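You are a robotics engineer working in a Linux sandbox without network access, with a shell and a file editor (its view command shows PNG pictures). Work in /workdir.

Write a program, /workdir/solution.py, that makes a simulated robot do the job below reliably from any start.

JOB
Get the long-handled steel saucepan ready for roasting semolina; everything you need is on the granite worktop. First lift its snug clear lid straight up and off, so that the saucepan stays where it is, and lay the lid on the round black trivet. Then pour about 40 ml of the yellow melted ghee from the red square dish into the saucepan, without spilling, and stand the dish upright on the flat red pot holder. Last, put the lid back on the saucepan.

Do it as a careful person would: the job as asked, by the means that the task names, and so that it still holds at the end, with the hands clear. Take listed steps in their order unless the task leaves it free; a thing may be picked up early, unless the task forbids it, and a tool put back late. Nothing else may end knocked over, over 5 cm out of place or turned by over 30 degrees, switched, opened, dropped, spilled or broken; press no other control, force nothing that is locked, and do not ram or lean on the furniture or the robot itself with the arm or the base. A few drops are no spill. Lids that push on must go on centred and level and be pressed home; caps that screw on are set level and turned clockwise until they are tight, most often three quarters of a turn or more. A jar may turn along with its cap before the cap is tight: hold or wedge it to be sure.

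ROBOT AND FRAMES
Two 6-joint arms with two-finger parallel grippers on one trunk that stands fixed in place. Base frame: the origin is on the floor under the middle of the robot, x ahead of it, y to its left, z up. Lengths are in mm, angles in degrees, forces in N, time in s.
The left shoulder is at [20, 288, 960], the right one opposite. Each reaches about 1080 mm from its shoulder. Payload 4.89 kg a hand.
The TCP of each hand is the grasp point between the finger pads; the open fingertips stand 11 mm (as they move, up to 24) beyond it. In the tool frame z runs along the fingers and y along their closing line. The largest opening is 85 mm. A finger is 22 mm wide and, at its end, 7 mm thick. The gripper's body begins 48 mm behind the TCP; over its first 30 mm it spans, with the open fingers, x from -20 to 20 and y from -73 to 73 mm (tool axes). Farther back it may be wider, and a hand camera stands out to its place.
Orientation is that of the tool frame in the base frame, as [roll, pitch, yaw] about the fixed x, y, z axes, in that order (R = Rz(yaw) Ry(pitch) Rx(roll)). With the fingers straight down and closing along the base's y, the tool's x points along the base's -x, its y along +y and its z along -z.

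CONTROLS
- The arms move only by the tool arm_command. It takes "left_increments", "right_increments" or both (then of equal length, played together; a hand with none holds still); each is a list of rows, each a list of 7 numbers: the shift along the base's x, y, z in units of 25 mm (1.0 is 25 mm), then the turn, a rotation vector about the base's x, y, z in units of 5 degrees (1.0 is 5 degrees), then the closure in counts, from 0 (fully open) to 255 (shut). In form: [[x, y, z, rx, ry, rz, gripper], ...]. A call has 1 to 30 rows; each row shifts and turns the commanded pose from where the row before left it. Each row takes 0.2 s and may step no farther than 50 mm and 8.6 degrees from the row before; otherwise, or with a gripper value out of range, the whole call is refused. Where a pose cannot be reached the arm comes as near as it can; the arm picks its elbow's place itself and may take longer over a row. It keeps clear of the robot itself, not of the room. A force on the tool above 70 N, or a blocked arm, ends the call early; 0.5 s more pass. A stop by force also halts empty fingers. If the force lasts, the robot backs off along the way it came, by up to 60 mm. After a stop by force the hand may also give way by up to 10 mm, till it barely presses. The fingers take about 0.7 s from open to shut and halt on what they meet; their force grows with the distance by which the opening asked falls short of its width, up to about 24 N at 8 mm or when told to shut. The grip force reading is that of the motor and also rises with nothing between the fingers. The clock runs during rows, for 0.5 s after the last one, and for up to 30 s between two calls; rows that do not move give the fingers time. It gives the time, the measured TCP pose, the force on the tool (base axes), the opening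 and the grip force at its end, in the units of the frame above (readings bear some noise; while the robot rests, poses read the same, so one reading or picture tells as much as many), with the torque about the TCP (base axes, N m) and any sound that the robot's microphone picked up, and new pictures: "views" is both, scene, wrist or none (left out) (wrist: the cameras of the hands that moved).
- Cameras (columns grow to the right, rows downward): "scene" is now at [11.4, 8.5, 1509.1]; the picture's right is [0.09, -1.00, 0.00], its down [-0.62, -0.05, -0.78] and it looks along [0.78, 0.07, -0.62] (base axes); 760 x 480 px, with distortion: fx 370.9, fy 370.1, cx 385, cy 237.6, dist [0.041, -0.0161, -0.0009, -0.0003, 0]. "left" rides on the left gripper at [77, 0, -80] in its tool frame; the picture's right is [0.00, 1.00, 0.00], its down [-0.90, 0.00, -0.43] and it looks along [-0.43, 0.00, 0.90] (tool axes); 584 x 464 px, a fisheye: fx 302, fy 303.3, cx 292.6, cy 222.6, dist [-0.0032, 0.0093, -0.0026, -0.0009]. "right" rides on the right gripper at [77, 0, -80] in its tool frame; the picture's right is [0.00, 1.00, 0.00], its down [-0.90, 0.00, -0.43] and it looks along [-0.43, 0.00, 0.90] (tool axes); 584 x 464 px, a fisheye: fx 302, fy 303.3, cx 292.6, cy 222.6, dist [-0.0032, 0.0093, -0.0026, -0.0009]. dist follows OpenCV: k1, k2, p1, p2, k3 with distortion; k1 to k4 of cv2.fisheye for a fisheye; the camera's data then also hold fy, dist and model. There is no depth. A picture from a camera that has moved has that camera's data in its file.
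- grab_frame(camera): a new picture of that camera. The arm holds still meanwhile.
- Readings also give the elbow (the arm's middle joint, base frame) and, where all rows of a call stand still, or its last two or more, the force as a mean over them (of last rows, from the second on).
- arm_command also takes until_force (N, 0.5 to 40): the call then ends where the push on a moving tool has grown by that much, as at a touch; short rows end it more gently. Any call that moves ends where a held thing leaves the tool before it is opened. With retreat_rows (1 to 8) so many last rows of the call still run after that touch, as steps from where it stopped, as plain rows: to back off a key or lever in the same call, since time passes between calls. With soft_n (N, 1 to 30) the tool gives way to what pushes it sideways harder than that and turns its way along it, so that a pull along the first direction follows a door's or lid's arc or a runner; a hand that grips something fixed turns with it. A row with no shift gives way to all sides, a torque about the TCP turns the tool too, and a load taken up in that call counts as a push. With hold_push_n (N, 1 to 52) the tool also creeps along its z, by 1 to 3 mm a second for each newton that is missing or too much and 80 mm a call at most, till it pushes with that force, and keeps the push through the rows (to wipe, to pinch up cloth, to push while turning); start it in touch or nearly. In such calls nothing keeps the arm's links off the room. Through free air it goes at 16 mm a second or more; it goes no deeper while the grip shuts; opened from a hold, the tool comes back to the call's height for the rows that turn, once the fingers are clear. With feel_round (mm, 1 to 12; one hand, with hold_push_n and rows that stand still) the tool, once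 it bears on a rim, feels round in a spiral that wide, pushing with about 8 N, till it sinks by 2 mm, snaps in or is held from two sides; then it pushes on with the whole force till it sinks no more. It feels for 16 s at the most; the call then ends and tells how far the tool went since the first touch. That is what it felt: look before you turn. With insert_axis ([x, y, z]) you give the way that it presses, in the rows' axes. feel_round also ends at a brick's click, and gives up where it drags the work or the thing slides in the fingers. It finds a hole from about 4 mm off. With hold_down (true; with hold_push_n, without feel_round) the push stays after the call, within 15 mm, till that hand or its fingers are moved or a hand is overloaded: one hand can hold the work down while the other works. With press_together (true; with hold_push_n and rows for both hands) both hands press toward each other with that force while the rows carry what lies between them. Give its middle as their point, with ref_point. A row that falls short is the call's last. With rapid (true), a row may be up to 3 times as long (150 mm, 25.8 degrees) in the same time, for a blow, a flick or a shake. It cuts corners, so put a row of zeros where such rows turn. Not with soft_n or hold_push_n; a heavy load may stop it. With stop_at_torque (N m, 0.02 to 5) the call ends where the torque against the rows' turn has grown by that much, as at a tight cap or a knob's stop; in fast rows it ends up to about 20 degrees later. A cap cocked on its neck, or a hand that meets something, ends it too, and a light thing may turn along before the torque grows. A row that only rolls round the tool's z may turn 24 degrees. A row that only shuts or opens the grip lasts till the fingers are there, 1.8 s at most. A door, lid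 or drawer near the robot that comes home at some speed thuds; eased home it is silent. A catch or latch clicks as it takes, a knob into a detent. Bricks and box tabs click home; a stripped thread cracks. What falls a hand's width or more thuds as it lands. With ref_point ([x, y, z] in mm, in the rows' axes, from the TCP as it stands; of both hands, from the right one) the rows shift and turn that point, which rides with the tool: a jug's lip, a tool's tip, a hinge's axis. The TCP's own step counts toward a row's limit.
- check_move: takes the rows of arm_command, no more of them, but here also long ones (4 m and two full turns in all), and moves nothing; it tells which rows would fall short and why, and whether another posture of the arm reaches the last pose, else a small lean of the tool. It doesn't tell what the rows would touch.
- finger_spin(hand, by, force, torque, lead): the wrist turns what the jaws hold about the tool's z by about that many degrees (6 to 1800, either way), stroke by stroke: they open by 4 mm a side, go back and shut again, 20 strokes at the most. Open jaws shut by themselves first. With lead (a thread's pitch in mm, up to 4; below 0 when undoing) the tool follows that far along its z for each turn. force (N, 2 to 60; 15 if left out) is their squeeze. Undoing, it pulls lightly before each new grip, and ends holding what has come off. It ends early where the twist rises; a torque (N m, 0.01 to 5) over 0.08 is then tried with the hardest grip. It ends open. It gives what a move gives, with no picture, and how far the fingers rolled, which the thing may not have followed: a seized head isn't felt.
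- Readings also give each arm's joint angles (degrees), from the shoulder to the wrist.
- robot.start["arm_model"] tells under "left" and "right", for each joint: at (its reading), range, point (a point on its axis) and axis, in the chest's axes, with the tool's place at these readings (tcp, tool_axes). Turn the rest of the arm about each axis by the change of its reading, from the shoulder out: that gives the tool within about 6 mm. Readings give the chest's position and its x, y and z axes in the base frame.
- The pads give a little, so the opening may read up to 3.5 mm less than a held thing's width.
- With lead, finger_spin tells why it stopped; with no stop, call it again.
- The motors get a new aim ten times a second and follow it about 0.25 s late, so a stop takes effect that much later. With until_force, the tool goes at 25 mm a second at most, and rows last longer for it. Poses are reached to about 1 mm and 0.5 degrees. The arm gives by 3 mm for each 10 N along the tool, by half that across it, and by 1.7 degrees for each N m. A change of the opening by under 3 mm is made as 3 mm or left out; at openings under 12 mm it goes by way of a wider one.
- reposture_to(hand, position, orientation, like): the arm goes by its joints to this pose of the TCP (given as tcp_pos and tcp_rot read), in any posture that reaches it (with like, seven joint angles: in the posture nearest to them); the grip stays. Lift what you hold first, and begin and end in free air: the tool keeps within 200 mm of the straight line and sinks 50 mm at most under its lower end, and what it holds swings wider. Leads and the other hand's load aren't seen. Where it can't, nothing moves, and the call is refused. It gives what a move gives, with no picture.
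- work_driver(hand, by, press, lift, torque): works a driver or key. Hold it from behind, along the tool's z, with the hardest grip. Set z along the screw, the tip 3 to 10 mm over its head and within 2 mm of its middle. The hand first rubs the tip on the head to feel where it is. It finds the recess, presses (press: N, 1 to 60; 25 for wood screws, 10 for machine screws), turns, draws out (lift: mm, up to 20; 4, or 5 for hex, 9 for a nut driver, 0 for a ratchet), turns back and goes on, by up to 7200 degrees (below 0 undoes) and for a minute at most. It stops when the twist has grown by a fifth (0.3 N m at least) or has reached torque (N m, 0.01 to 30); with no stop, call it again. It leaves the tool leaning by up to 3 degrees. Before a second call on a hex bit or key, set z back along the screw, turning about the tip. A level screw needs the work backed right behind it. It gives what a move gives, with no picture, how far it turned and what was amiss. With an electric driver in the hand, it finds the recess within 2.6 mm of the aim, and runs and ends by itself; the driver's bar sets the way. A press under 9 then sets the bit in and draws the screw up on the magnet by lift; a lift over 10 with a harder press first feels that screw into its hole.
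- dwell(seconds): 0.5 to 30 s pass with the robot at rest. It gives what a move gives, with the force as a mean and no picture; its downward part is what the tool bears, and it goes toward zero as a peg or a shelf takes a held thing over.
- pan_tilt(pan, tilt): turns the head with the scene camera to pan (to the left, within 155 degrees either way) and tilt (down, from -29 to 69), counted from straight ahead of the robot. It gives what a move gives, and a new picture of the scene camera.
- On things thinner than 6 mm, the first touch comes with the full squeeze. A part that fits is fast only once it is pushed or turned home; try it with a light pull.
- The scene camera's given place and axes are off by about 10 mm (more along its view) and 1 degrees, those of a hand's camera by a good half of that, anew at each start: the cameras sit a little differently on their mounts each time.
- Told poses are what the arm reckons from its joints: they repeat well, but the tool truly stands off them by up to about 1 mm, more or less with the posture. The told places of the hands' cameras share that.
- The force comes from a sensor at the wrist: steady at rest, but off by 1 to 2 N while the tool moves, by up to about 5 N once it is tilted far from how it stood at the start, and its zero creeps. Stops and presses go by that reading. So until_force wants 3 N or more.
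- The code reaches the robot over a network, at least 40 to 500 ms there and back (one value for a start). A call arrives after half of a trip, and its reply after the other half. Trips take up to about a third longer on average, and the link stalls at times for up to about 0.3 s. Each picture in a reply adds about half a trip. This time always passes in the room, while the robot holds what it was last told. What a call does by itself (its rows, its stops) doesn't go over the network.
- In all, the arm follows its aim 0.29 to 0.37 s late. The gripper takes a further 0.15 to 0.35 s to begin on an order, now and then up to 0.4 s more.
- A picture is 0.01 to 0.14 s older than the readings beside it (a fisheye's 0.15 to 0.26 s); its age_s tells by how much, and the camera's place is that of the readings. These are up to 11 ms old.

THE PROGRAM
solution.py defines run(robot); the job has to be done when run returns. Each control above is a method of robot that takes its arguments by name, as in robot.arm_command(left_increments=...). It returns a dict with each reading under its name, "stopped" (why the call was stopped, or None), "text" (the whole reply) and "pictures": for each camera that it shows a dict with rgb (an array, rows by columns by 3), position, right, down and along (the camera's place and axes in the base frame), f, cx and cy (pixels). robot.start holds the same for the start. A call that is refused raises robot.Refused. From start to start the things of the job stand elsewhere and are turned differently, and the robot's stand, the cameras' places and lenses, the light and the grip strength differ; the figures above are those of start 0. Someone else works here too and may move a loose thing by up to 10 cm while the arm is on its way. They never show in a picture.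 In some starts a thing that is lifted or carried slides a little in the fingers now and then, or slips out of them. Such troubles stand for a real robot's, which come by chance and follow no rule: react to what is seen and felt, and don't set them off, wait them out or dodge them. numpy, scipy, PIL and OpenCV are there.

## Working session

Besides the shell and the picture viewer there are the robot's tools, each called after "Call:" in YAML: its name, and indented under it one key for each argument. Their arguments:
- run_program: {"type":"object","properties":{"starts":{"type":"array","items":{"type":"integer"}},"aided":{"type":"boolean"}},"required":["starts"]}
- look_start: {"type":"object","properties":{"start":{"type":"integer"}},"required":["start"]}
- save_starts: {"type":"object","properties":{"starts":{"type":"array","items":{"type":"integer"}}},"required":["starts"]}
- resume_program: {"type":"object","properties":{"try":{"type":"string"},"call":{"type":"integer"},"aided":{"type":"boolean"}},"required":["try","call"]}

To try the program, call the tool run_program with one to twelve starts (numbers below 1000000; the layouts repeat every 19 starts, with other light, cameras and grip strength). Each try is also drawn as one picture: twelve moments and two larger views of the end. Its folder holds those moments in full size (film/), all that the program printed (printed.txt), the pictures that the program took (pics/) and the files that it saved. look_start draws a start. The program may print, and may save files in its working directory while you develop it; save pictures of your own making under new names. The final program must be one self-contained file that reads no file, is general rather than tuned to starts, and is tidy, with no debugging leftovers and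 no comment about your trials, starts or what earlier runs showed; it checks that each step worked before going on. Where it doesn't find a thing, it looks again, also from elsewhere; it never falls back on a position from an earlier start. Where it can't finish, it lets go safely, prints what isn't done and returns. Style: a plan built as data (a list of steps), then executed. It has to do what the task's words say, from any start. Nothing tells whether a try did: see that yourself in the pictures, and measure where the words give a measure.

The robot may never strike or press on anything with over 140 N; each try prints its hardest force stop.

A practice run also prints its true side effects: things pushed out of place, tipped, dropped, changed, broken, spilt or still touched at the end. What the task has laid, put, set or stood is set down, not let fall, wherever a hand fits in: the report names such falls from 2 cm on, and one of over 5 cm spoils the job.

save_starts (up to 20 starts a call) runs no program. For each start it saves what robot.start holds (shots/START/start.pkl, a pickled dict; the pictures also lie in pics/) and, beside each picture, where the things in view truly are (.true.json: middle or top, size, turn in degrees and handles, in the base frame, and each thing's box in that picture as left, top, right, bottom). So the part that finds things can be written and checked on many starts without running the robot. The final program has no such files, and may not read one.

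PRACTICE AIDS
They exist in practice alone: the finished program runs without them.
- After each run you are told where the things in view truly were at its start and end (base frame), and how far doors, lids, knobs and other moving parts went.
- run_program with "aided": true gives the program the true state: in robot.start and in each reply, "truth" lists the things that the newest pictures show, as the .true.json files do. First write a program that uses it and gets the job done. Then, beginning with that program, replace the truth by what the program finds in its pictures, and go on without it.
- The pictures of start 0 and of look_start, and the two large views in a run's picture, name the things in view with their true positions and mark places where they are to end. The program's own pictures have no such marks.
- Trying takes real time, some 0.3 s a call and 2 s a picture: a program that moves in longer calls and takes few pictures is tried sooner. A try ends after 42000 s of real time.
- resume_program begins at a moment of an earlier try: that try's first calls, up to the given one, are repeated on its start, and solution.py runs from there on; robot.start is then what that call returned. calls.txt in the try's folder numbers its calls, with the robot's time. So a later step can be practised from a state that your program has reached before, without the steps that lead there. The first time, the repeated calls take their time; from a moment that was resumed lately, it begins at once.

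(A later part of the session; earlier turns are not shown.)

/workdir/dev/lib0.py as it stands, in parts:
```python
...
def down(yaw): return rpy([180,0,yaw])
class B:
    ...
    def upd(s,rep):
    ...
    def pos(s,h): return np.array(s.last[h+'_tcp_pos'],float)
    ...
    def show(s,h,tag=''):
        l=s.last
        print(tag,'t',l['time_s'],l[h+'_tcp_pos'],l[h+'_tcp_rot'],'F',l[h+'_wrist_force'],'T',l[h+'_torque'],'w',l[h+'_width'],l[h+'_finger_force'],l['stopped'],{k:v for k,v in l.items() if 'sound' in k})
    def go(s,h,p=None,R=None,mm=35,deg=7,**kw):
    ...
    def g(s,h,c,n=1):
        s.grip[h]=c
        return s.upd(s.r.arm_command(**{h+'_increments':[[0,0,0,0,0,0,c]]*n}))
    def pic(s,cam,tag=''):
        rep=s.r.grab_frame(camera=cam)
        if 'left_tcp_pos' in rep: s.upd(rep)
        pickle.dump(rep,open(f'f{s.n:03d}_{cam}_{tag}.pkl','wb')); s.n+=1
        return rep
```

Call:
run_program:
  starts: [0]
  aided: true

```text
start 0: the program ran to its end; ended at 64 s after 49 calls; force stops 0; side effects: none; picture: runs/002_start0/film.png
truly, at the start (base frame, mm): saucepan lid middle [650.0, 100.0, 1015.0], turned -90.0 degrees; trivet middle [582.0, 545.0, 909.0], turned 79.0 degrees; red square dish middle [577.0, -387.0, 926.0], turned 157.0 degrees; saucepan middle [650.0, 17.0, 949.0], turned -90.0 degrees; pot holder middle [792.0, -469.0, 906.0], turned -7.0 degrees
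truly, at the end (base frame, mm): saucepan lid middle [582.0, 545.0, 947.0], turned -90.0 degrees; trivet middle [582.0, 545.0, 909.0], turned 79.0 degrees; red square dish middle [577.0, -387.0, 926.0], turned 157.0 degrees; saucepan middle [650.0, 17.0, 949.0], turned -90.0 degrees; pot holder middle [792.0, -469.0, 906.0], turned -7.0 degrees; small white bowl middle [850.0, 240.0, 926.0], turned -90.0 degrees; top baking unit drawer middle [737.0, -260.0, 779.0], slid to 0.0 (shut 0.0, open 475.0); small blue bowl middle [850.0, 380.0, 926.0], turned -90.0 degrees; wide white bowl middle [935.0, -100.0, 932.0], turned -90.0 degrees; bamboo placemat middle [935.0, -80.0, 901.0], its own corners [[769.0, 147.0, 902.0], [781.0, -313.0, 902.0], [1100.0, -306.0, 902.0], [1088.0, 154.0, 902.0]], 100% lying open; simmer burner knob middle [838.0, -631.0, 928.0], turned to 0.0 degrees (shut 0.0, open 170.0)
truly, parts that move: top baking unit drawer slides from 0 (shut) to 475 (open) mm: 0 at the start, 0 to 0 on the way, 0 at the end; simmer burner knob turns from 0 (shut) to 170 (open) degrees: 0 at the start, 0 to 0 on the way, 0 at the end; second baking unit drawer slides from 0 (shut) to 475 (open) mm: 0 at the start, 0 to 0 on the way, 0 at the end
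, -0.3, -3.6] T [0.04, 0.02, 0.0] w 40.8 23.1 None {}
dwell t 45.8 [650.3, 99.6, 1149.7] [180.0, 0.2, 180.0] F [0.0, -0.3, -3.7] T [0.04, 0.02, -0.01] w 40.8 23.3 None {}
dwell t 48.5 [650.3, 99.6, 1149.7] [180.0, 0.2, 180.0] F [0.1, -0.4, -3.7] T [0.05, 0.03, 0.0] w 40.8 22.6 None {}
time_s: 48.5
left_tcp_pos: [650.3, 99.6, 1149.7]
left_tcp_rot: [180.0, 0.2, 180.0]
left_wrist_force: [0.1, -0.4, -3.7]
left_mean force: [0.06, -0.35, -3.69]
left_torque: [0.05, 0.03, 0.0]
left_width: 40.8
left_finger_force: 22.6
left_joint angles: [17.0, 23.2, 0.0, 60.8, 84.2, 90.1, 17.0]
left_elbow: [217.9, 364.0, 1350.9]
right_tcp_pos: [477.2, -387.7, 999.4]
right_tcp_rot: [180.0, 0.1, 179.9]
right_wrist_force: [0.2, -0.2, -1.0]
right_mean force: [0.16, -0.24, -0.71]
right_torque: [0.05, 0.02, 0.01]
right_width: 85.1
right_finger_force: 0.1
right_joint angles: [-14.3, -9.6, 0.0, 120.2, 110.6, 90.0, -14.2]
right_elbow: [-6.9, -395.9, 1378.7]
chest position: [0.2, -0.0, 959.9]
chest axes: [[1.0, 0.0, -0.0001], [0.0, 1.0, 0.0], [0.0001, 0.0, 1.0]]
head pan, tilt: [5.0, 38.5]
 t 53.9 [581.8, 544.5, 989.6] [180.0, 0.3, 180.0] F [0.9, 0.6, -3.6] T [-0.09, 0.13, 0.01] w 40.8 23.3 None {}
 t 56.2 [581.9, 544.5, 974.1] [180.0, 0.2, 180.0] F [-0.5, 0.3, -2.3] T [-0.08, -0.06, 0.01] w 40.8 23.3 stopped in row 8 (left hand): the force on the tool changed by as much as was asked; the commanded pose now lies on the row's line, as far along as the tool got {}
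time_s: 56.2
left_tcp_pos: [581.9, 544.5, 974.1]
left_tcp_rot: [180.0, 0.2, 180.0]
left_wrist_force: [-0.5, 0.3, -2.3]
left_torque: [-0.08, -0.06, 0.01]
left_width: 40.8
left_finger_force: 23.3
left_joint angles: [-27.9, 8.5, 0.0, 106.3, 115.0, 89.9, -27.9]
left_elbow: [118.8, 443.1, 1380.2]
right_tcp_pos: [477.2, -387.7, 999.4]
right_tcp_rot: [180.0, 0.1, 179.9]
right_wrist_force: [0.0, -0.7, -1.2]
right_torque: [0.11, -0.01, 0.0]
right_width: 85.1
right_finger_force: 0.1
right_joint angles: [-14.3, -9.6, 0.0, 120.2, 110.6, 90.0, -14.2]
right_elbow: [-6.9, -395.9, 1378.7]
left joints allow a turn about the tool's z of: [140.0, -200.0]
chest position: [0.2, -0.0, 959.9]
chest axes: [[1.0, 0.0, -0.0001], [0.0, 1.0, 0.0], [0.0001, 0.0, 1.0]]
head pan, tilt: [5.0, 38.5]
stopped in row 8 (left hand): the force on the tool changed by as much as was asked; the commanded pose now lies on the row's line, as far along as the tool got
 t 57.9 [582.0, 544.5, 974.2] [180.0, 0.2, 180.0] F [-0.2, 0.7, 0.4] T [-0.1, -0.02, 0.01] w 85.1 0.1 None {}
```

```bash
cd /workdir; ls runs/002_start0 runs/002_start0/pics; cut -c1-200 runs/002_start0/printed.txt | grep -v '^left_\|^right_\|^chest\|^head' | head -50
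```

```text
runs/002_start0:
calls.txt
f000_scene_.pkl
f001_left_.pkl
f002_right_.pkl
f003_right_.pkl
f004_right_.pkl
f005_left_.pkl
f006_left_.pkl
f007_left_.pkl
f008_scene_.pkl
f009_left_.pkl
f010_scene_.pkl
f011_left_.pkl
f012_left_.pkl
f013_left_.pkl
f014_left_.pkl
f015_scene_.pkl
film
film.png
pics
printed.txt
solution.py

runs/002_start0/pics:
000_left.json
000_left.png
000_right.json
000_right.png
000_scene.json
000_scene.png
001_scene.json
001_scene.png
003_left.json
003_left.png
006_right.json
006_right.png
008_right.json
008_right.png
010_right.json
010_right.png
013_left.json
013_left.png
015_left.json
015_left.png
018_left.json
018_left.png
035_scene.json
035_scene.png
036_left.json
036_left.png
038_scene.json
038_scene.png
039_left.json
039_left.png
049_left.json
049_left.png
055_left.json
055_left.png
058_left.json
058_left.png
059_scene.json
059_scene.png
dict_keys(['stopped', 'text', 'time_s', 'left_tcp_pos', 'left_tcp_rot', 'left_wrist_force', 'left_torque', 'left_width', 'left_finger_force', 'left_joint angles', 'left_elbow', 'right_tcp_pos', 'right
[{'name': 'saucepan lid', 'centre': [650.0, 100.0, 1015.0], 'size': [180.0, 180.0, 58.0], 'yaw': -90.0, 'tilt': 0, 'foot_top_z': [986.0, 1045.0], 'handles': [[650.0, 100.0, 1038.0]]}, {'name': 'trivet
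dict_keys(['stopped', 'text', 'taken', 'truth', 'pictures']) taken
 t 2.5 [649.7, 100.1, 1180.4] [180.0, -0.1, 180.0] F [1.1, -0.2, -0.6] T [0.01, 0.16, 0.0] w 85.1 0.1 None {}
 t 5.5 [577.4, -387.5, 1099.6] [179.9, 0.0, 179.9] F [0.3, 0.7, -0.1] T [-0.12, 0.01, 0.0] w 85.1 0.1 None {}
 t 7.2 [616.7, -386.1, 1010.4] [180.0, 0.0, 179.9] F [-0.5, 0.1, -0.1] T [0.02, -0.08, 0.02] w 85.1 0.0 None {}
 t 9.4 [477.2, -387.9, 999.4] [180.0, 0.2, 179.9] F [0.3, -0.3, -0.4] T [0.07, 0.03, 0.02] w 85.1 0.1 None {}
 t 11.1 [650.7, 99.7, 1090.3] [180.0, 0.0, 180.0] F [0.3, 0.5, 0.0] T [-0.07, 0.05, 0.02] w 85.1 0.1 None {}
 t 14.4 [649.6, 99.6, 1036.2] [180.0, 0.0, 180.0] F [1.4, 0.5, -0.4] T [-0.08, 0.21, 0.01] w 85.1 0.1 None {}
grip t 17.3 [649.7, 99.5, 1041.8] [180.0, 0.3, 180.0] F [0.1, 1.0, 1.0] T [-0.01, 0.03, -0.01] w 40.8 23.2 stopped in row 1 (left hand): the held thing left the tool; the commanded pose is now the mea
time_s: 17.3
left joints allow a turn about the tool's z of: [190.0, -150.0]
stopped in row 1 (left hand): the held thing left the tool; the commanded pose is now the measured one
lift t 18.6 [649.7, 99.7, 1042.7] [180.0, 0.2, 180.0] F [-0.3, 0.5, -3.4] T [-0.07, -0.03, 0.0] w 40.8 23.3 None {}
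lift t 19.7 [649.9, 99.7, 1045.1] [180.0, 0.2, 180.0] F [1.1, 0.3, -3.1] T [-0.05, 0.17, 0.0] w 40.8 23.0 None {}
lift t 20.8 [649.7, 99.6, 1047.0] [180.0, 0.2, 180.0] F [0.3, 0.4, -2.7] T [-0.07, 0.05, -0.01] w 40.8 23.4 None {}
lift t 21.8 [650.0, 99.8, 1050.0] [180.0, 0.2, 180.0] F [0.2, -0.8, -3.5] T [0.1, 0.04, -0.01] w 40.8 23.5 None {}
lift t 22.9 [650.3, 99.7, 1051.9] [180.0, 0.2, 180.0] F [-0.3, 0.1, -3.6] T [-0.03, -0.04, -0.01] w 40.8 23.6 None {}
lift t 23.9 [650.5, 99.7, 1053.9] [180.0, 0.2, 180.0] F [0.3, 0.6, -3.5] T [-0.1, 0.06, -0.01] w 40.8 22.6 None {}
lift t 25.0 [650.3, 99.6, 1056.0] [180.0, 0.2, 180.0] F [0.4, 0.4, -3.7] T [-0.06, 0.06, -0.01] w 40.8 23.8 None {}
lift t 26.1 [650.0, 99.6, 1057.8] [180.0, 0.2, 180.0] F [-0.2, 0.0, -3.7] T [-0.01, -0.03, -0.01] w 40.8 22.6 None {}
lift t 27.1 [650.4, 99.7, 1059.5] [180.0, 0.2, 180.0] F [0.6, 0.5, -3.6] T [-0.08, 0.09, -0.01] w 40.8 23.5 None {}
lift t 28.2 [650.6, 99.6, 1061.8] [180.0, 0.2, 180.0] F [0.8, 0.5, -4.2] T [-0.09, 0.12, -0.01] w 40.8 23.1 None {}
lift t 29.2 [650.5, 99.5, 1063.9] [180.0, 0.2, 180.0] F [0.1, 1.1, -3.7] T [-0.15, 0.02, -0.01] w 40.8 22.9 None {}
lift t 30.3 [649.9, 99.4, 1065.8] [180.0, 0.2, 180.0] F [0.2, -0.1, -3.3] T [0.0, 0.03, 0.0] w 40.8 23.2 None {}
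lift t 31.4 [650.0, 99.4, 1068.0] [180.0, 0.2, 180.0] F [0.2, 0.4, -3.5] T [-0.07, 0.03, -0.02] w 40.8 23.4 None {}
lift t 32.4 [650.3, 99.4, 1069.9] [180.0, 0.2, 180.0] F [0.2, -0.2, -3.0] T [0.03, 0.04, -0.01] w 40.8 22.7 None {}
lift t 34.5 [650.3, 99.6, 1149.5] [180.0, 0.2, 180.0] F [0.2, -0.5, -3.6] T [0.07, 0.03, -0.01] w 40.8 23.5 None {}
dwell t 37.8 [650.3, 99.6, 1149.7] [180.0, 0.2, 180.0] F [-0.1, -0.3, -4.0] T [0.03, -0.01, -0.01] w 40.8 23.4 None {}
dwell t 40.5 [650.3, 99.6, 1149.7] [180.0, 0.2, 180.0] F [0.2, -0.3, -3.6] T [0.04, 0.03, -0.01] w 40.8 23.1 None {}
dwell t 43.1 [650.3, 99.6, 1149.7] [180.0, 0.2, 180.0] F [0.1, -0.3, -3.6] T [0.04, 0.02, 0.0] w 40.8 23.1 None {}
dwell t 45.8 [650.3, 99.6, 1149.7] [180.0, 0.2, 180.0] F [0.0, -0.3, -3.7] T [0.04, 0.02, -0.01] w 40.8 23.3 None {}
dwell t 48.5 [650.3, 99.6, 1149.7] [180.0, 0.2, 180.0] F [0.1, -0.4, -3.7] T [0.05, 0.03, 0.0] w 40.8 22.6 None {}
time_s: 48.5
 t 53.9 [581.8, 544.5, 989.6] [180.0, 0.3, 180.0] F [0.9, 0.6, -3.6] T [-0.09, 0.13, 0.01] w 40.8 23.3 None {}
 t 56.2 [581.9, 544.5, 974.1] [180.0, 0.2, 180.0] F [-0.5, 0.3, -2.3] T [-0.08, -0.06, 0.01] w 40.8 23.3 stopped in row 8 (left hand): the force on the tool changed by as much as was asked; the comman
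time_s: 56.2
left joints allow a turn about the tool's z of: [140.0, -200.0]
stopped in row 8 (left hand): the force on the tool changed by as much as was asked; the commanded pose now lies on the row's line, as far along as the tool got
 t 57.9 [582.0, 544.5, 974.2] [180.0, 0.2, 180.0] F [-0.2, 0.7, 0.4] T [-0.1, -0.02, 0.01] w 85.1 0.1 None {}
```

View /workdir/runs/002_start0/film.png

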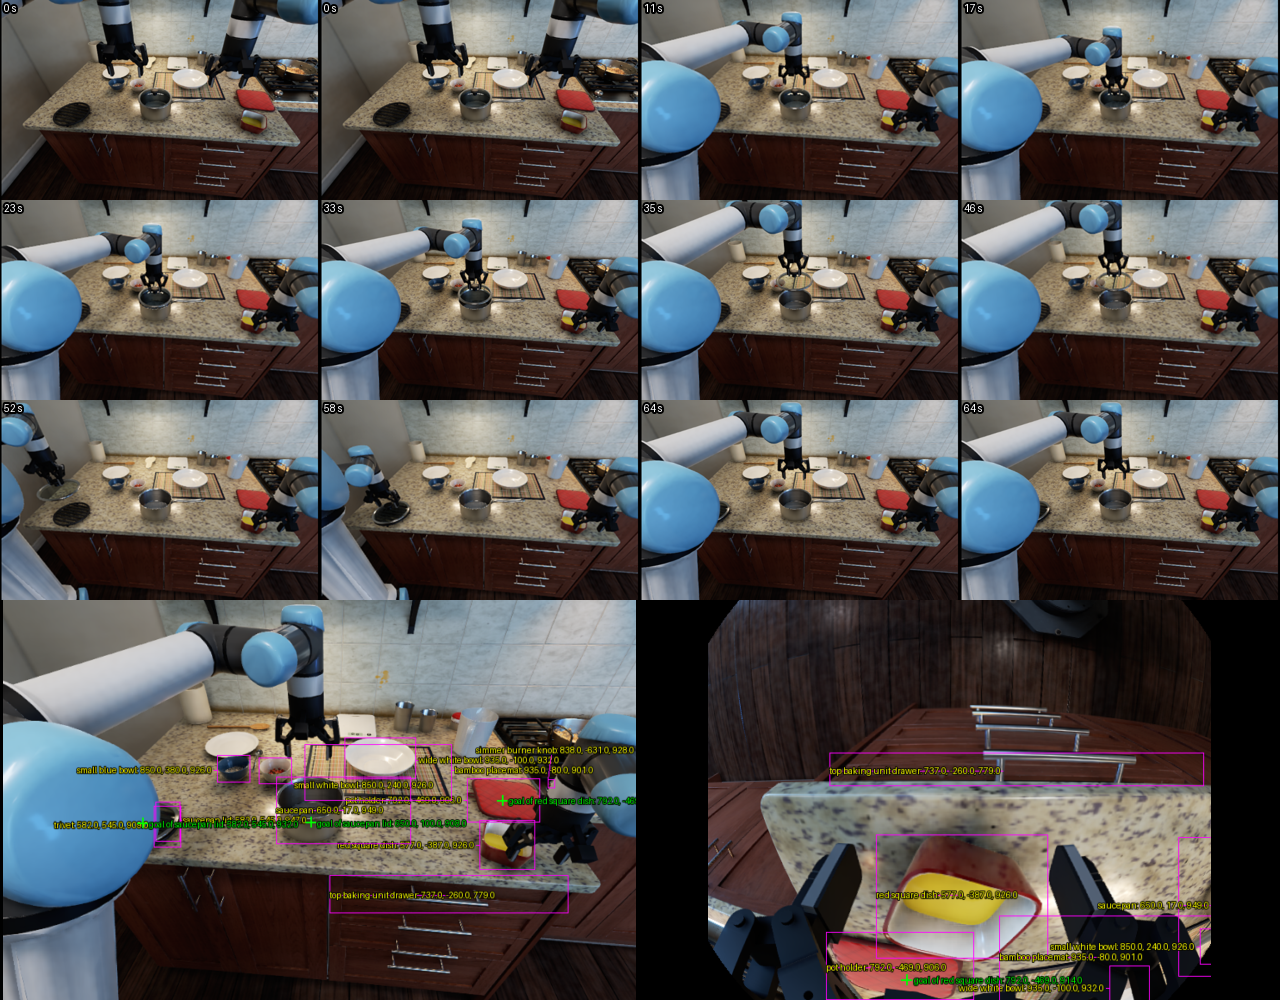

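```bash
cd /workdir; cat > dev/mont.py <<'E'
import sys
from PIL import Image, ImageDraw
def mont(files,out,cols=3,scale=1.0):
    ims=[Image.open(f).convert('RGB') for f in files]
    w=max(i.size[0] for i in ims);h=max(i.size[1] for i in ims)
    rows=(len(ims)+cols-1)//cols
    M=Image.new('RGB',(w*cols,h*rows))
    for k,i in enumerate(ims):
        ImageDraw.Draw(i).text((4,4),'/'.join(files[k].split('/')[-3:]),fill=(0,255,0))
        M.paste(i,(w*(k%cols),h*(k//cols)))
    if scale!=1: M=M.resize((int(M.size[0]*scale),int(M.size[1]*scale)),Image.LANCZOS)
    M.save(out)
if __name__=='__main__':
    mont(sys.argv[4:],sys.argv[1],int(sys.argv[2]),float(sys.argv[3]))
E
P=runs/002_start0/pics; python3 dev/mont.py v.png 3 1 $P/003_left.png $P/013_left.png $P/018_left.png $P/039_left.png $P/055_left.png $P/058_left.png $P/006_right.png $P/008_right.png $P/049_left.png
```

```text
(no output)
```

View /workdir/v.png

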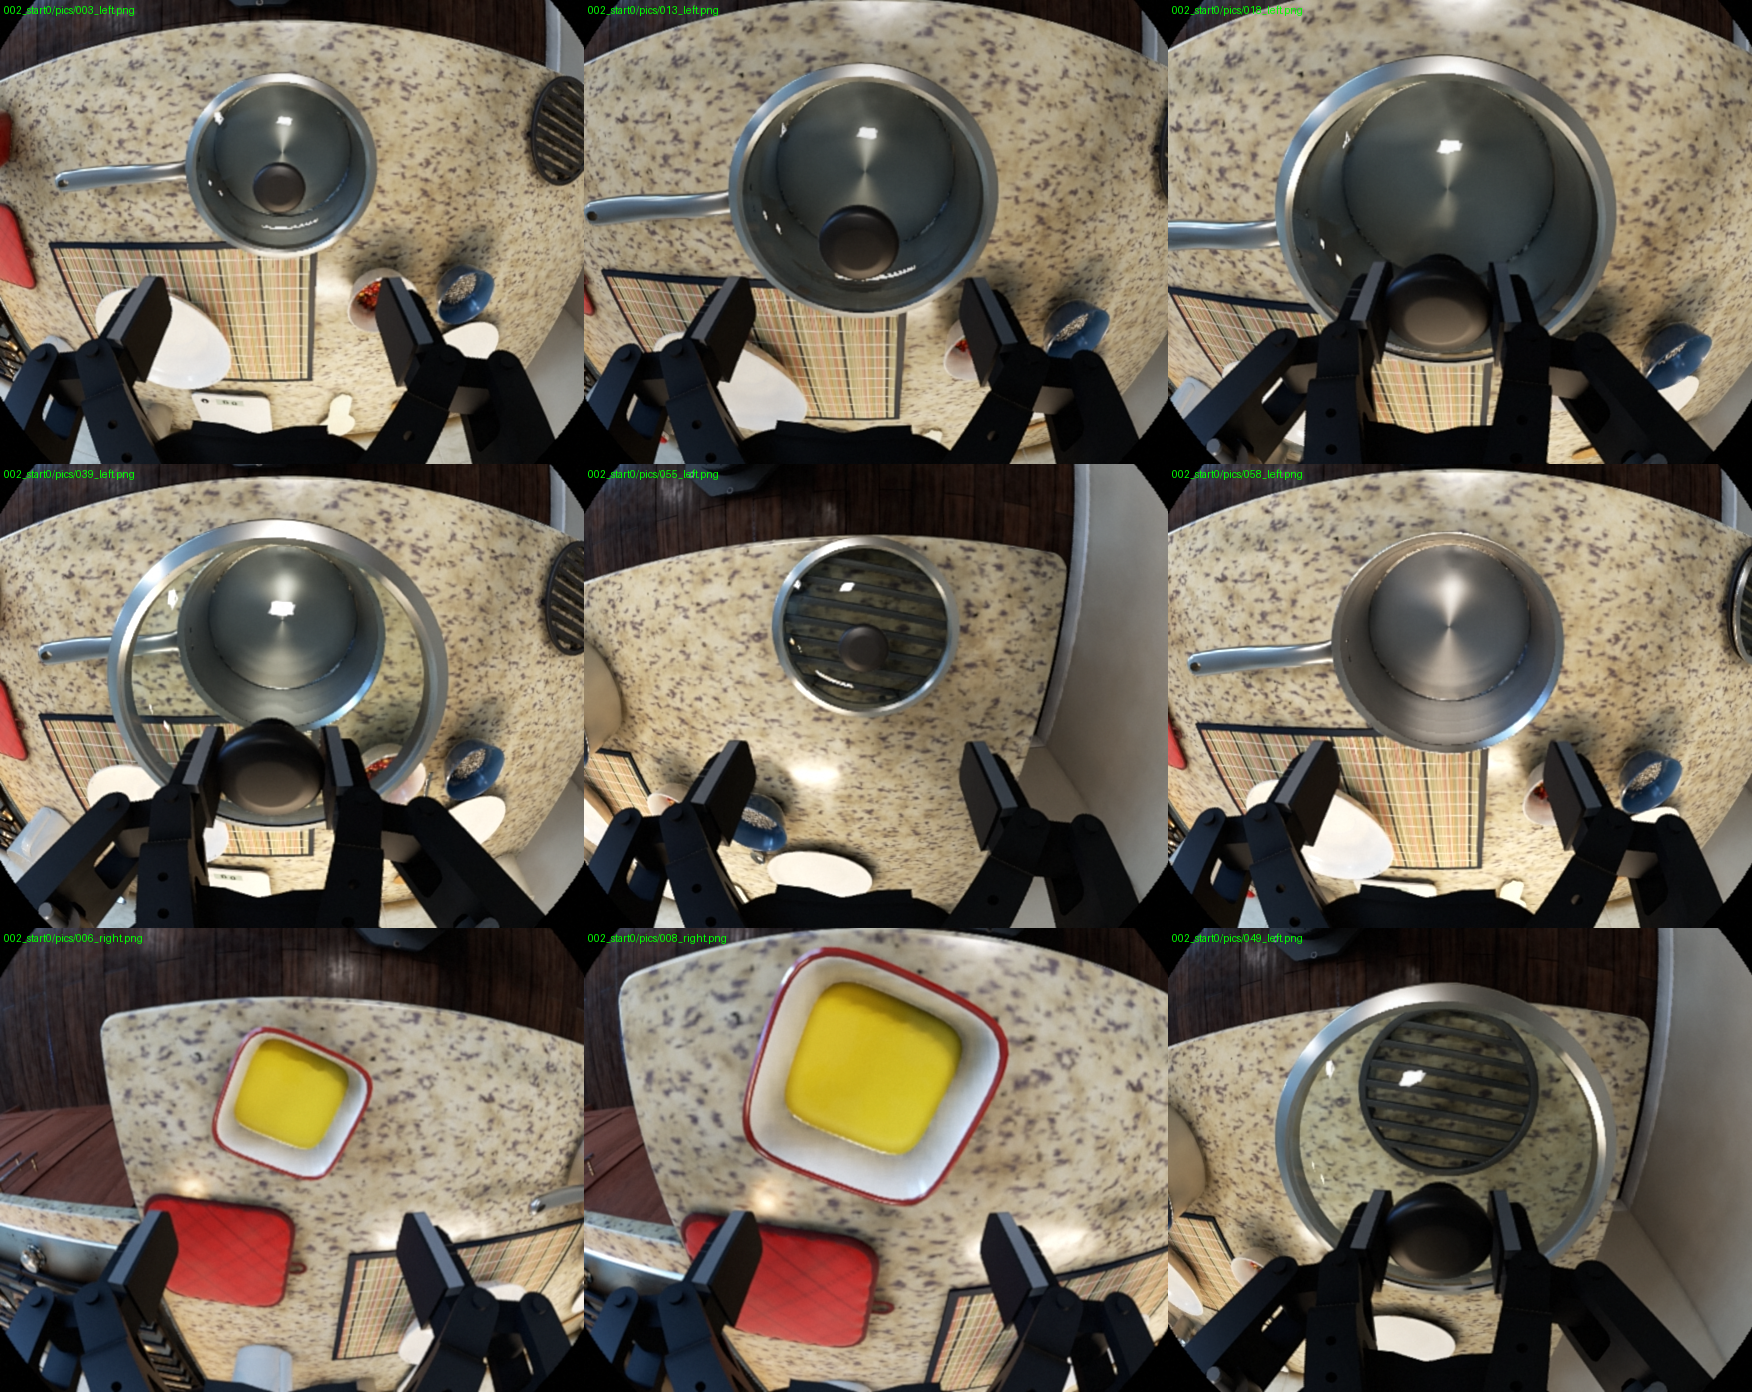

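```bash
cd /workdir; cat >> dev/lib0.py <<'E'
def _pic(s,cam,tag=''):
    rep=s.r.grab_frame(camera=cam)
    p=dict(rep['pictures'][cam]); p['state']={k:v for k,v in s.last.items() if k not in('pictures','truth','text')}; p['truth']=rep.get('truth'); p['cam']=cam
    if rep.get('truth'):
        for x in rep['truth']: s.truth[x['name']]=x
    pickle.dump(p,open(f'f{s.n:03d}_{cam}_{tag}.pkl','wb')); s.n+=1
    return p
B.pic=_pic
def _weigh(s,h,t=3,tag=''):
    s.upd(s.r.dwell(seconds=t)); print('weigh',tag,s.last['time_s'],s.last[h+'_mean force'],s.last[h+'_torque'],s.last[h+'_width'],s.last[h+'_finger_force'])
B.weigh=_weigh
def Rz(a): return Rot.from_euler('z',a,degrees=True)
def Ry(a): return Rot.from_euler('y',a,degrees=True)
def Rx(a): return Rot.from_euler('x',a,degrees=True)
def view(b,h,target,dist,yaw,lean):
    R=Rz(yaw)*Ry(-lean)*down(180)
    cam=np.array([77,0,-80.]); al=np.array([-.43,-0.,.903]); al=Ry(-8).apply(al)
    p=np.array(target)-R.apply(cam+dist*al)
    b.go(h,p,R); b.show(h,'view'); b.g(h,b.grip[h],2); return b.pic(h,'view')
E
cat > dev/e2.py <<'E'
def run(robot):
    b=B(robot)
    lid=np.array(b.truth['saucepan lid']['centre']); D=b.truth['red square dish']; d=np.array(D['centre'])
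    for yaw,dist,lean in [(0,330,-20),(-70,260,-20),(50,260,-20),(-20,230,0),(-20,230,20)]:
        view(b,'left',[lid[0],lid[1],1000],dist,yaw,lean)
    b.go('left',[500,350,1200],down(180))
    for yaw,dist,lean in [(0,330,-20),(70,260,-20),(-50,260,-20),(-23,170,-30),(-23,170,-10),(-23,190,15),(67,190,15),(22,190,15),(-23,240,45)]:
        view(b,'right',[d[0],d[1],940],dist,yaw,lean)
    yaw=(D['yaw']+45)%90-45
    R=Rz(yaw)*down(180)
    p=d+Rz(yaw).apply([0,-51,0])
    b.go('right',b.pos('right')+[0,0,60])
    b.g('right',150)
    b.go('right',[p[0],p[1],1020],R); b.show('right'); b.pic('right')
    b.weigh('right',3,'empty');b.weigh('right',3,'empty')
    b.go('right',[p[0],p[1],955],R,until_force=5); b.show('right'); b.pic('right')
    b.g('right',255); b.show('right','grip'); b.pic('right','grip')
    for i in range(4):
        b.go('right',b.pos('right')+[0,0,4]); b.show('right','lift')
    b.pic('right','lifted'); b.pic('scene')
    b.go('right',b.pos('right')+[0,0,20]); b.show('right','lift')
    for i in range(8): b.weigh('right',3,'full')
    b.pic('right','lifted'); print(b.truth['red square dish'])
    b.go('right',[p[0],p[1],950],mm=4,until_force=3); b.show('right','down')
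    b.g('right',150)
    b.go('right',[p[0],p[1],1020],R); b.show('right'); b.pic('right')
    b.weigh('right',3,'empty');b.weigh('right',3,'empty')
E
cat dev/lib0.py dev/e2.py > solution.py
```

```text
(no output)
```

Call:
run_program:
  starts: [0]
  aided: true

```text
start 0: the program ran to its end; ended at 129 s after 75 calls; force stops 0; side effects: none; picture: runs/003_start0/film.png
truly, at the start (base frame, mm): saucepan lid middle [650.0, 100.0, 1015.0], turned -90.0 degrees; trivet middle [582.0, 545.0, 909.0], turned 79.0 degrees; red square dish middle [577.0, -387.0, 926.0], turned 157.0 degrees; saucepan middle [650.0, 17.0, 949.0], turned -90.0 degrees; pot holder middle [792.0, -469.0, 906.0], turned -7.0 degrees
truly, at the end (base frame, mm): saucepan lid middle [650.0, 100.0, 1015.0], turned -90.0 degrees; trivet middle [582.0, 545.0, 909.0], turned 79.0 degrees; red square dish middle [573.0, -395.0, 926.0], turned 157.0 degrees; saucepan middle [650.0, 17.0, 949.0], turned -90.0 degrees; pot holder middle [792.0, -469.0, 906.0], turned -7.0 degrees; top baking unit drawer middle [737.0, -260.0, 779.0], slid to 0.0 (shut 0.0, open 475.0); simmer burner knob middle [838.0, -631.0, 928.0], turned to 0.0 degrees (shut 0.0, open 170.0); small blue bowl middle [850.0, 380.0, 926.0], turned -90.0 degrees
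truly, parts that move: top baking unit drawer slides from 0 (shut) to 475 (open) mm: 0 at the start, 0 to 0 on the way, 0 at the end; simmer burner knob turns from 0 (shut) to 170 (open) degrees: 0 at the start, 0 to 0 on the way, 0 at the end; second baking unit drawer slides from 0 (shut) to 475 (open) mm: 0 at the start, 0 to 0 on the way, 0 at the end
1 None {}
view t 55.7 [533.1, -404.9, 1008.3] [179.9, 15.0, -157.9] F [-0.3, -0.2, -0.4] T [0.03, -0.06, 0.01] w 85.1 0.0 None {}
view t 59.7 [462.7, -338.5, 986.1] [-180.0, 45.3, 156.7] F [1.1, 0.3, 1.0] T [-0.03, 0.19, -0.06] w 85.1 0.1 None {}
 t 66.6 [557.0, -433.3, 1020.2] [179.6, -0.4, 156.8] F [-0.6, 0.0, -0.5] T [-0.01, -0.1, 0.01] w 35.2 0.1 None {}
weigh empty 70.6 [-0.53, -0.02, -0.6] [0.0, -0.1, 0.01] 35.2 0.1
weigh empty 74.3 [-0.51, 0.0, -0.58] [0.01, -0.06, 0.0] 35.2 0.0
 t 77.8 [557.6, -433.5, 955.3] [180.0, 0.1, 157.1] F [0.0, -0.1, -0.4] T [0.02, 0.0, 0.02] w 35.2 0.0 None {}
grip t 79.7 [557.9, -433.4, 956.5] [179.3, 0.1, 157.1] F [0.4, 0.6, 1.8] T [0.31, -0.23, -0.02] w 6.4 23.4 None {}
lift t 81.1 [557.3, -433.8, 959.9] [179.3, 0.1, 157.1] F [-0.1, 1.2, 1.7] T [0.21, -0.23, -0.02] w 5.6 23.4 None {}
lift t 82.1 [557.9, -432.8, 963.7] [179.3, 0.1, 157.1] F [0.7, 1.7, 0.5] T [0.4, -0.22, -0.01] w 4.8 22.4 None {}
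lift t 83.2 [557.7, -433.7, 967.1] [179.4, 0.0, 157.2] F [-0.2, 1.6, 0.6] T [0.26, -0.14, 0.06] w 4.0 20.6 None {}
lift t 84.3 [557.3, -433.9, 970.4] [-179.9, 0.1, 157.1] F [0.0, -0.2, -2.4] T [-0.03, 0.07, 0.02] w 4.0 20.8 None {}
lift t 85.9 [557.3, -434.1, 991.1] [-179.8, 0.1, 157.1] F [-0.5, 0.1, -4.0] T [-0.12, -0.02, 0.01] w 4.0 20.9 None {}
weigh full 89.6 [-0.22, 0.12, -3.92] [-0.17, 0.02, 0.01] 4.0 20.9
weigh full 93.3 [-0.23, 0.12, -3.91] [-0.15, 0.05, 0.01] 4.0 21.2
weigh full 97.0 [-0.23, 0.14, -3.94] [-0.13, 0.01, 0.01] 4.0 21.4
weigh full 100.7 [-0.23, 0.11, -3.87] [-0.13, 0.01, 0.0] 4.0 21.0
weigh full 104.4 [-0.24, 0.13, -3.86] [-0.09, 0.01, 0.01] 4.0 20.7
weigh full 108.1 [-0.21, 0.17, -3.86] [-0.16, 0.02, 0.01] 4.0 20.9
weigh full 111.8 [-0.24, 0.21, -3.82] [-0.14, 0.1, 0.01] 4.0 21.2
weigh full 115.5 [-0.28, 0.21, -3.87] [-0.18, 0.02, 0.01] 4.0 20.6
{'name': 'red square dish', 'centre': [575.0, -391.0, 953.0], 'size': [108.0, 108.0, 53.0], 'yaw': 157.0, 'tilt': 10, 'foot_top_z': [918.0, 989.0]}
down t 118.0 [557.3, -433.8, 970.4] [180.0, 0.1, 157.1] F [-0.7, 0.3, -2.7] T [-0.06, -0.06, 0.04] w 4.0 21.0 stopped in row 8 (right hand): the force on the tool changed by as much as was asked; the commanded pose now lies on the row's line, as far along as the tool got {}
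 t 120.9 [557.2, -433.8, 1020.8] [-179.9, 0.1, 157.1] F [-0.6, 0.1, -0.5] T [0.01, -0.09, 0.0] w 34.7 0.1 None {}
weigh empty 124.9 [-0.29, -0.05, -0.9] [-0.02, 0.01, 0.01] 34.7 0.1
weigh empty 128.6 [-0.28, -0.08, -0.89] [0.02, -0.05, 0.0] 34.7 0.0
```

```bash
cd /workdir; cat > dev/pm.py <<'E'
import sys,glob,pickle
from PIL import Image, ImageDraw
# pm.py run out cols scale idx...
run=glob.glob(f'runs/{int(sys.argv[1]):03d}_*')[0]
fs=[glob.glob(f'{run}/f{int(i):03d}_*.pkl')[0] for i in sys.argv[5:]]
ims=[Image.fromarray(pickle.load(open(f,'rb'))['rgb']) for f in fs]
cols=int(sys.argv[3]);scale=float(sys.argv[4])
w=min(i.size[0] for i in ims);h=min(i.size[1] for i in ims)
M=Image.new('RGB',(w*cols,h*((len(ims)+cols-1)//cols)))
for k,i in enumerate(ims):
    if i.size[0]!=w: i=i.resize((w,int(i.size[1]*w/i.size[0])))
    ImageDraw.Draw(i).text((40,4),fs[k].split('/')[-1],fill=(0,255,0)); M.paste(i,(w*(k%cols),h*(k//cols)))
if scale!=1: M=M.resize((int(M.size[0]*scale),int(M.size[1]*scale)),Image.LANCZOS)
M.save(sys.argv[2])
E
ls runs/003_start0/*.pkl | wc -l; python3 dev/pm.py 3 v.png 3 0.9 8 10 12 13 15 16 17 18 20
```

```text
21
```

View /workdir/v.png

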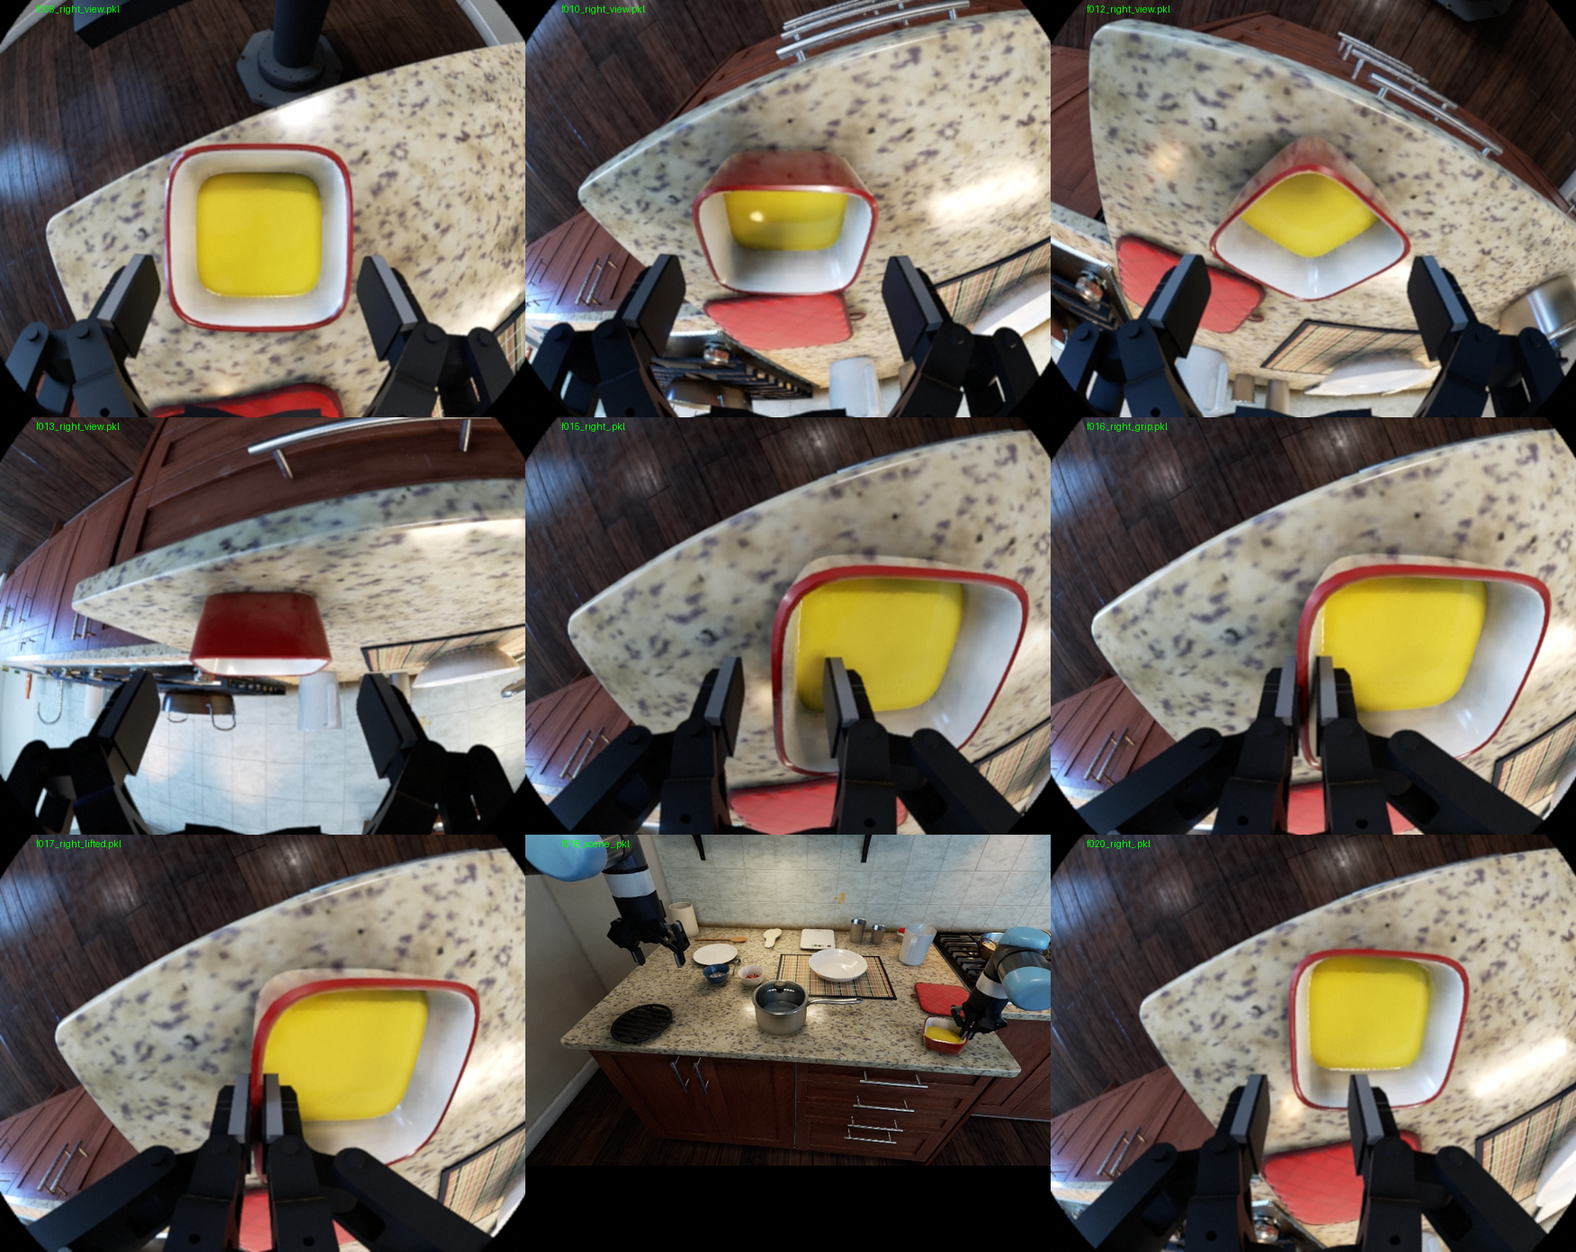

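```bash
cd /workdir; cat > dev/geo.py <<'E'
import numpy as np, cv2, pickle, glob
from scipy.spatial.transform import Rotation as Rot
from scipy.optimize import least_squares
WORKTOP=900.0
class View:
    def __init__(s,pic,mount=np.zeros(6)):
        s.pic=pic; s.rgb=pic['rgb']
        told=Rot.from_matrix(np.column_stack([pic['right'],pic['down'],pic['along']]))
        s.pos=np.asarray(pic['position'],float)+told.apply(mount[:3])
        s.axes=(told*Rot.from_rotvec(mount[3:6],degrees=True)).as_matrix()
        s.f=np.array([pic['f'],pic.get('fy',pic['f'])]); s.c=np.array([pic['cx'],pic['cy']],float)
        if len(mount)>7: s.f=s.f*(1+mount[7]/100); s.c=s.c+mount[8:10]
        s.dist=np.asarray(pic['dist'],float); s.fish=pic['model']=='fisheye'
    def pixels(s,P):
        q=(np.asarray(P,float)-s.pos)@s.axes; k=s.dist
        if s.fish:
            r=np.maximum(np.hypot(q[...,0],q[...,1]),1e-9); t=np.arctan2(r,q[...,2]); t2=t*t
            xy=q[...,:2]*(t*(1+t2*(k[0]+t2*(k[1]+t2*(k[2]+t2*k[3]))))/r)[...,None]
            bad=t>1.3
        else:
            x,y=q[...,0]/np.maximum(q[...,2],1e-6),q[...,1]/np.maximum(q[...,2],1e-6); r2=np.minimum(x*x+y*y,9)
            g=1+r2*(k[0]+r2*(k[1]+r2*k[4]))
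            xy=np.stack([x*g+2*k[2]*x*y+k[3]*(r2+2*x*x),y*g+k[2]*(r2+2*y*y)+2*k[3]*x*y],-1); bad=r2>2.5
        return np.where(bad[...,None],-1000.,xy*s.f+s.c)
    def rays(s,uv):
        xy=(np.asarray(uv,float)-s.c)/s.f;k=s.dist
        d=np.maximum(np.linalg.norm(xy,axis=-1),1e-9); t=d.copy()
        for _ in range(5):
            t2=t*t; t=d/(1+t2*(k[0]+t2*(k[1]+t2*(k[2]+t2*k[3]))))
        q=np.concatenate([xy*(np.sin(t)/d)[...,None],np.cos(t)[...,None]],-1)
        return q@s.axes.T
    def on_level(s,uv,z):
        d=s.rays(uv); return s.pos+d*((z-s.pos[2])/d[...,2])[...,None]
    def sample(s,P,img=None):
        uv=s.pixels(P).astype(np.float32); img=s.rgb.astype(np.float32) if img is None else img
        return cv2.remap(img,uv[...,0],uv[...,1],cv2.INTER_LINEAR,borderValue=0)
def grid(c,half,step,z):
    a=np.arange(-half,half+step/2,step)
    X,Y=np.meshgrid(c[0]+a,c[1]+a,indexing='ij')
    return np.stack([X,Y,np.full_like(X,z,dtype=float)],-1)
def load(run,i):
    r=glob.glob(f'/workdir/runs/{run:03d}_*')[0]
    return pickle.load(open(glob.glob(f'{r}/f{i:03d}_*.pkl')[0],'rb'))
def calibrate(pics,centre,n=7,verbose=False):
    m=np.zeros(n)
    for reach in (16,4):
        views=[View(p,m) for p in pics]; z=WORKTOP+(m[6] if n>6 else 0)
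        G=grid(centre,260,1.0,z)
        tops=[]
        for v in views:
            g=v.sample(G).mean(-1); tops.append(cv2.GaussianBlur(g,(0,0),1.0)-cv2.GaussianBlur(g,(0,0),6))
        pairs=[];h=14
        for a in range(len(pics)):
            for b in range(a):
                A,Bb=[],[]
                for i in range(h+reach,G.shape[0]-h-reach-1,20):
                    for j in range(h+reach,G.shape[0]-h-reach-1,20):
                        t=tops[a][i-h:i+h+1,j-h:j+h+1]
                        if t.std()<3: continue
                        r=cv2.matchTemplate(tops[b][i-h-reach:i+h+reach+1,j-h-reach:j+h+reach+1],t,cv2.TM_CCOEFF_NORMED)
                        u,w=np.unravel_index(r.argmax(),r.shape)
                        if r[u,w]<0.8 or min(u,w)==0 or max(u,w)==2*reach: continue
                        cu,cw=r[u-1,w]-2*r[u,w]+r[u+1,w],r[u,w-1]-2*r[u,w]+r[u,w+1]
                        if max(cu,cw)>-0.02: continue
                        du=.5*(r[u-1,w]-r[u+1,w])/cu; dw=.5*(r[u,w-1]-r[u,w+1])/cw
                        A.append(G[i,j]);Bb.append(G[i,j]+[u+du-reach,w+dw-reach,0])
                if A: pairs.append((a,b,views[a].pixels(A),views[b].pixels(Bb)))
        def res(x,prior=True):
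            vs=[View(p,x) for p in pics]; z=WORKTOP+(x[6] if n>6 else 0)
            r=[(vs[a].on_level(A,z)-vs[b].on_level(Bb,z))[:,:2].ravel() for a,b,A,Bb in pairs]
            return np.concatenate(r+[x/np.array([10,10,10,1,1,1,10,1,3,3])[:n]*0.5])
        m=least_squares(res,m,loss='soft_l1',f_scale=.5).x
        m=least_squares(res,m,loss='cauchy',f_scale=.5).x
        r=res(m)
        if verbose: print(reach,len(r)//2,np.round(m,2),np.median(abs(r)).round(3),(abs(r)<1).mean().round(2))
    return m
E
cat > t.py <<'E'
import sys,time; sys.path.insert(0,'dev')
from geo import *
np.set_printoptions(suppress=True,linewidth=150)
for n in (6,7,10):
  for ids,c in [([0,1,2,3,4],(650,100)),([0,1,2],(650,100)),([0,1,4],(650,100)),([5,6,7,8,9,10,11,12],(600,-387)),([5,6,7],(600,-387)),([5,6,10],(600,-387))]:
    t=time.time();print(n,ids); calibrate([load(3,i) for i in ids],c,n,True); 
print(time.time()-t)
E
python3 t.py | grep -v '^16'
```

```text
6 [0, 1, 2, 3, 4]
4 1534 [ 6.75  1.91 -1.1   0.13  0.85  0.1 ] 0.144 0.95
6 [0, 1, 2]
4 456 [ 6.55  2.35  0.68  0.19  0.83 -0.83] 0.123 0.97
6 [0, 1, 4]
4 414 [ 6.93  1.7  -0.89  0.1   0.86  0.1 ] 0.09 0.98
6 [5, 6, 7, 8, 9, 10, 11, 12]
4 2592 [ 2.1   0.03  9.57 -0.65  0.01 -0.27] 0.234 0.92
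6 [5, 6, 7]
4 418 [ 1.95 -0.78  8.54 -0.71  0.02 -0.77] 0.17 0.95
6 [5, 6, 10]
4 303 [ 2.19 -0.04  8.59 -0.62  0.06 -0.37] 0.108 0.97
7 [0, 1, 2, 3, 4]
4 1526 [ 6.74  2.78 -0.01  0.2   0.85  0.1   1.17] 0.102 0.96
7 [0, 1, 2]
4 458 [  6.13   7.92 -58.37   0.17   0.86  -1.15  59.02] 0.09 0.97
7 [0, 1, 4]
4 416 [ 6.81  2.27 -0.38  0.15  0.86  0.1   0.6 ] 0.086 0.98
7 [5, 6, 7, 8, 9, 10, 11, 12]
4 2591 [ 2.15 -0.57  9.69 -0.7   0.02 -0.28 -0.74] 0.205 0.94
7 [5, 6, 7]
4 425 [  1.83  -6.77  71.    -0.63   0.01  -1.18 -63.4 ] 0.061 0.95
7 [5, 6, 10]
4 302 [ 2.17 -0.35  8.67 -0.65  0.06 -0.36 -0.32] 0.1 0.98
10 [0, 1, 2, 3, 4]
4 1523 [ 6.54  2.93 -0.28  0.06  0.73  0.1   1.17  0.11 -0.71  0.85] 0.101 0.97
10 [0, 1, 2]
4 8 [-145.24  138.77   -2.13    3.39    1.82    0.07   -2.25   18.52    0.6    -7.41] 0.103 0.69
10 [0, 1, 4]
4 418 [ 6.8   2.35 -0.5   0.09  0.86  0.1   0.63  0.05 -0.02  0.36] 0.084 0.98
10 [5, 6, 7, 8, 9, 10, 11, 12]
4 2567 [ 1.99 -0.94  8.55 -0.58 -0.09 -0.28 -0.65  0.76 -0.69 -1.15] 0.19 0.95
10 [5, 6, 7]
4 425 [  1.72  -6.45  65.39  -0.81  -0.12  -1.09 -58.66   0.73  -0.78   0.63] 0.067 0.95
10 [5, 6, 10]
4 305 [ 1.89 -0.58  8.33 -0.71 -0.19 -0.34 -0.38  0.32 -1.48  0.02] 0.09 0.97
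0.8958320617675781
```

```bash
cd /workdir; cat > t.py <<'E'
import sys,time; sys.path.insert(0,'dev')
from geo import *
np.set_printoptions(suppress=True,linewidth=150,precision=2)
mR=calibrate([load(3,i) for i in [5,6,7,8,9,10,11,12]],(600,-387),6)
mL=calibrate([load(3,i) for i in [0,1,2,3,4]],(650,100),6)
pickle.dump((mL,mR),open('m0.pkl','wb'))
Rd=Rot.from_euler('z',-23,degrees=True)
out=[]
for i in (8,9,10,11):
    v=View(load(3,i),mR); G=grid((0,0),65,.3,952.); P=Rd.apply(G.reshape(-1,3)).reshape(G.shape)+[577,-387,0]
    im=v.sample(P).astype(np.uint8).copy()
    for a in (-54,54,-50,50,0):
        k=int(round((a+65)/.3)); im[k,::6]=(0,255,0); im[::6,k]=(0,255,0)
    out.append(im)
o2=[]
for i in (1,2,3,4):
    v=View(load(3,i),mL); G=grid((650,100),65/.3*.46,.46,1000.)[:out[0].shape[0],:out[0].shape[0]]
    im=v.sample(G).astype(np.uint8).copy()
    for a in np.linspace(0,6.28,120):
        for r in (90,80): im[int(round(216.7+r/.46*np.cos(a))),int(round(216.7+r/.46*np.sin(a)))]=(0,255,0)
    o2.append(im)
cv2.imwrite('v.png',np.vstack([np.hstack(out),np.hstack(o2)])[...,::-1])
E
python3 t.py
```

```text
(no output)
```

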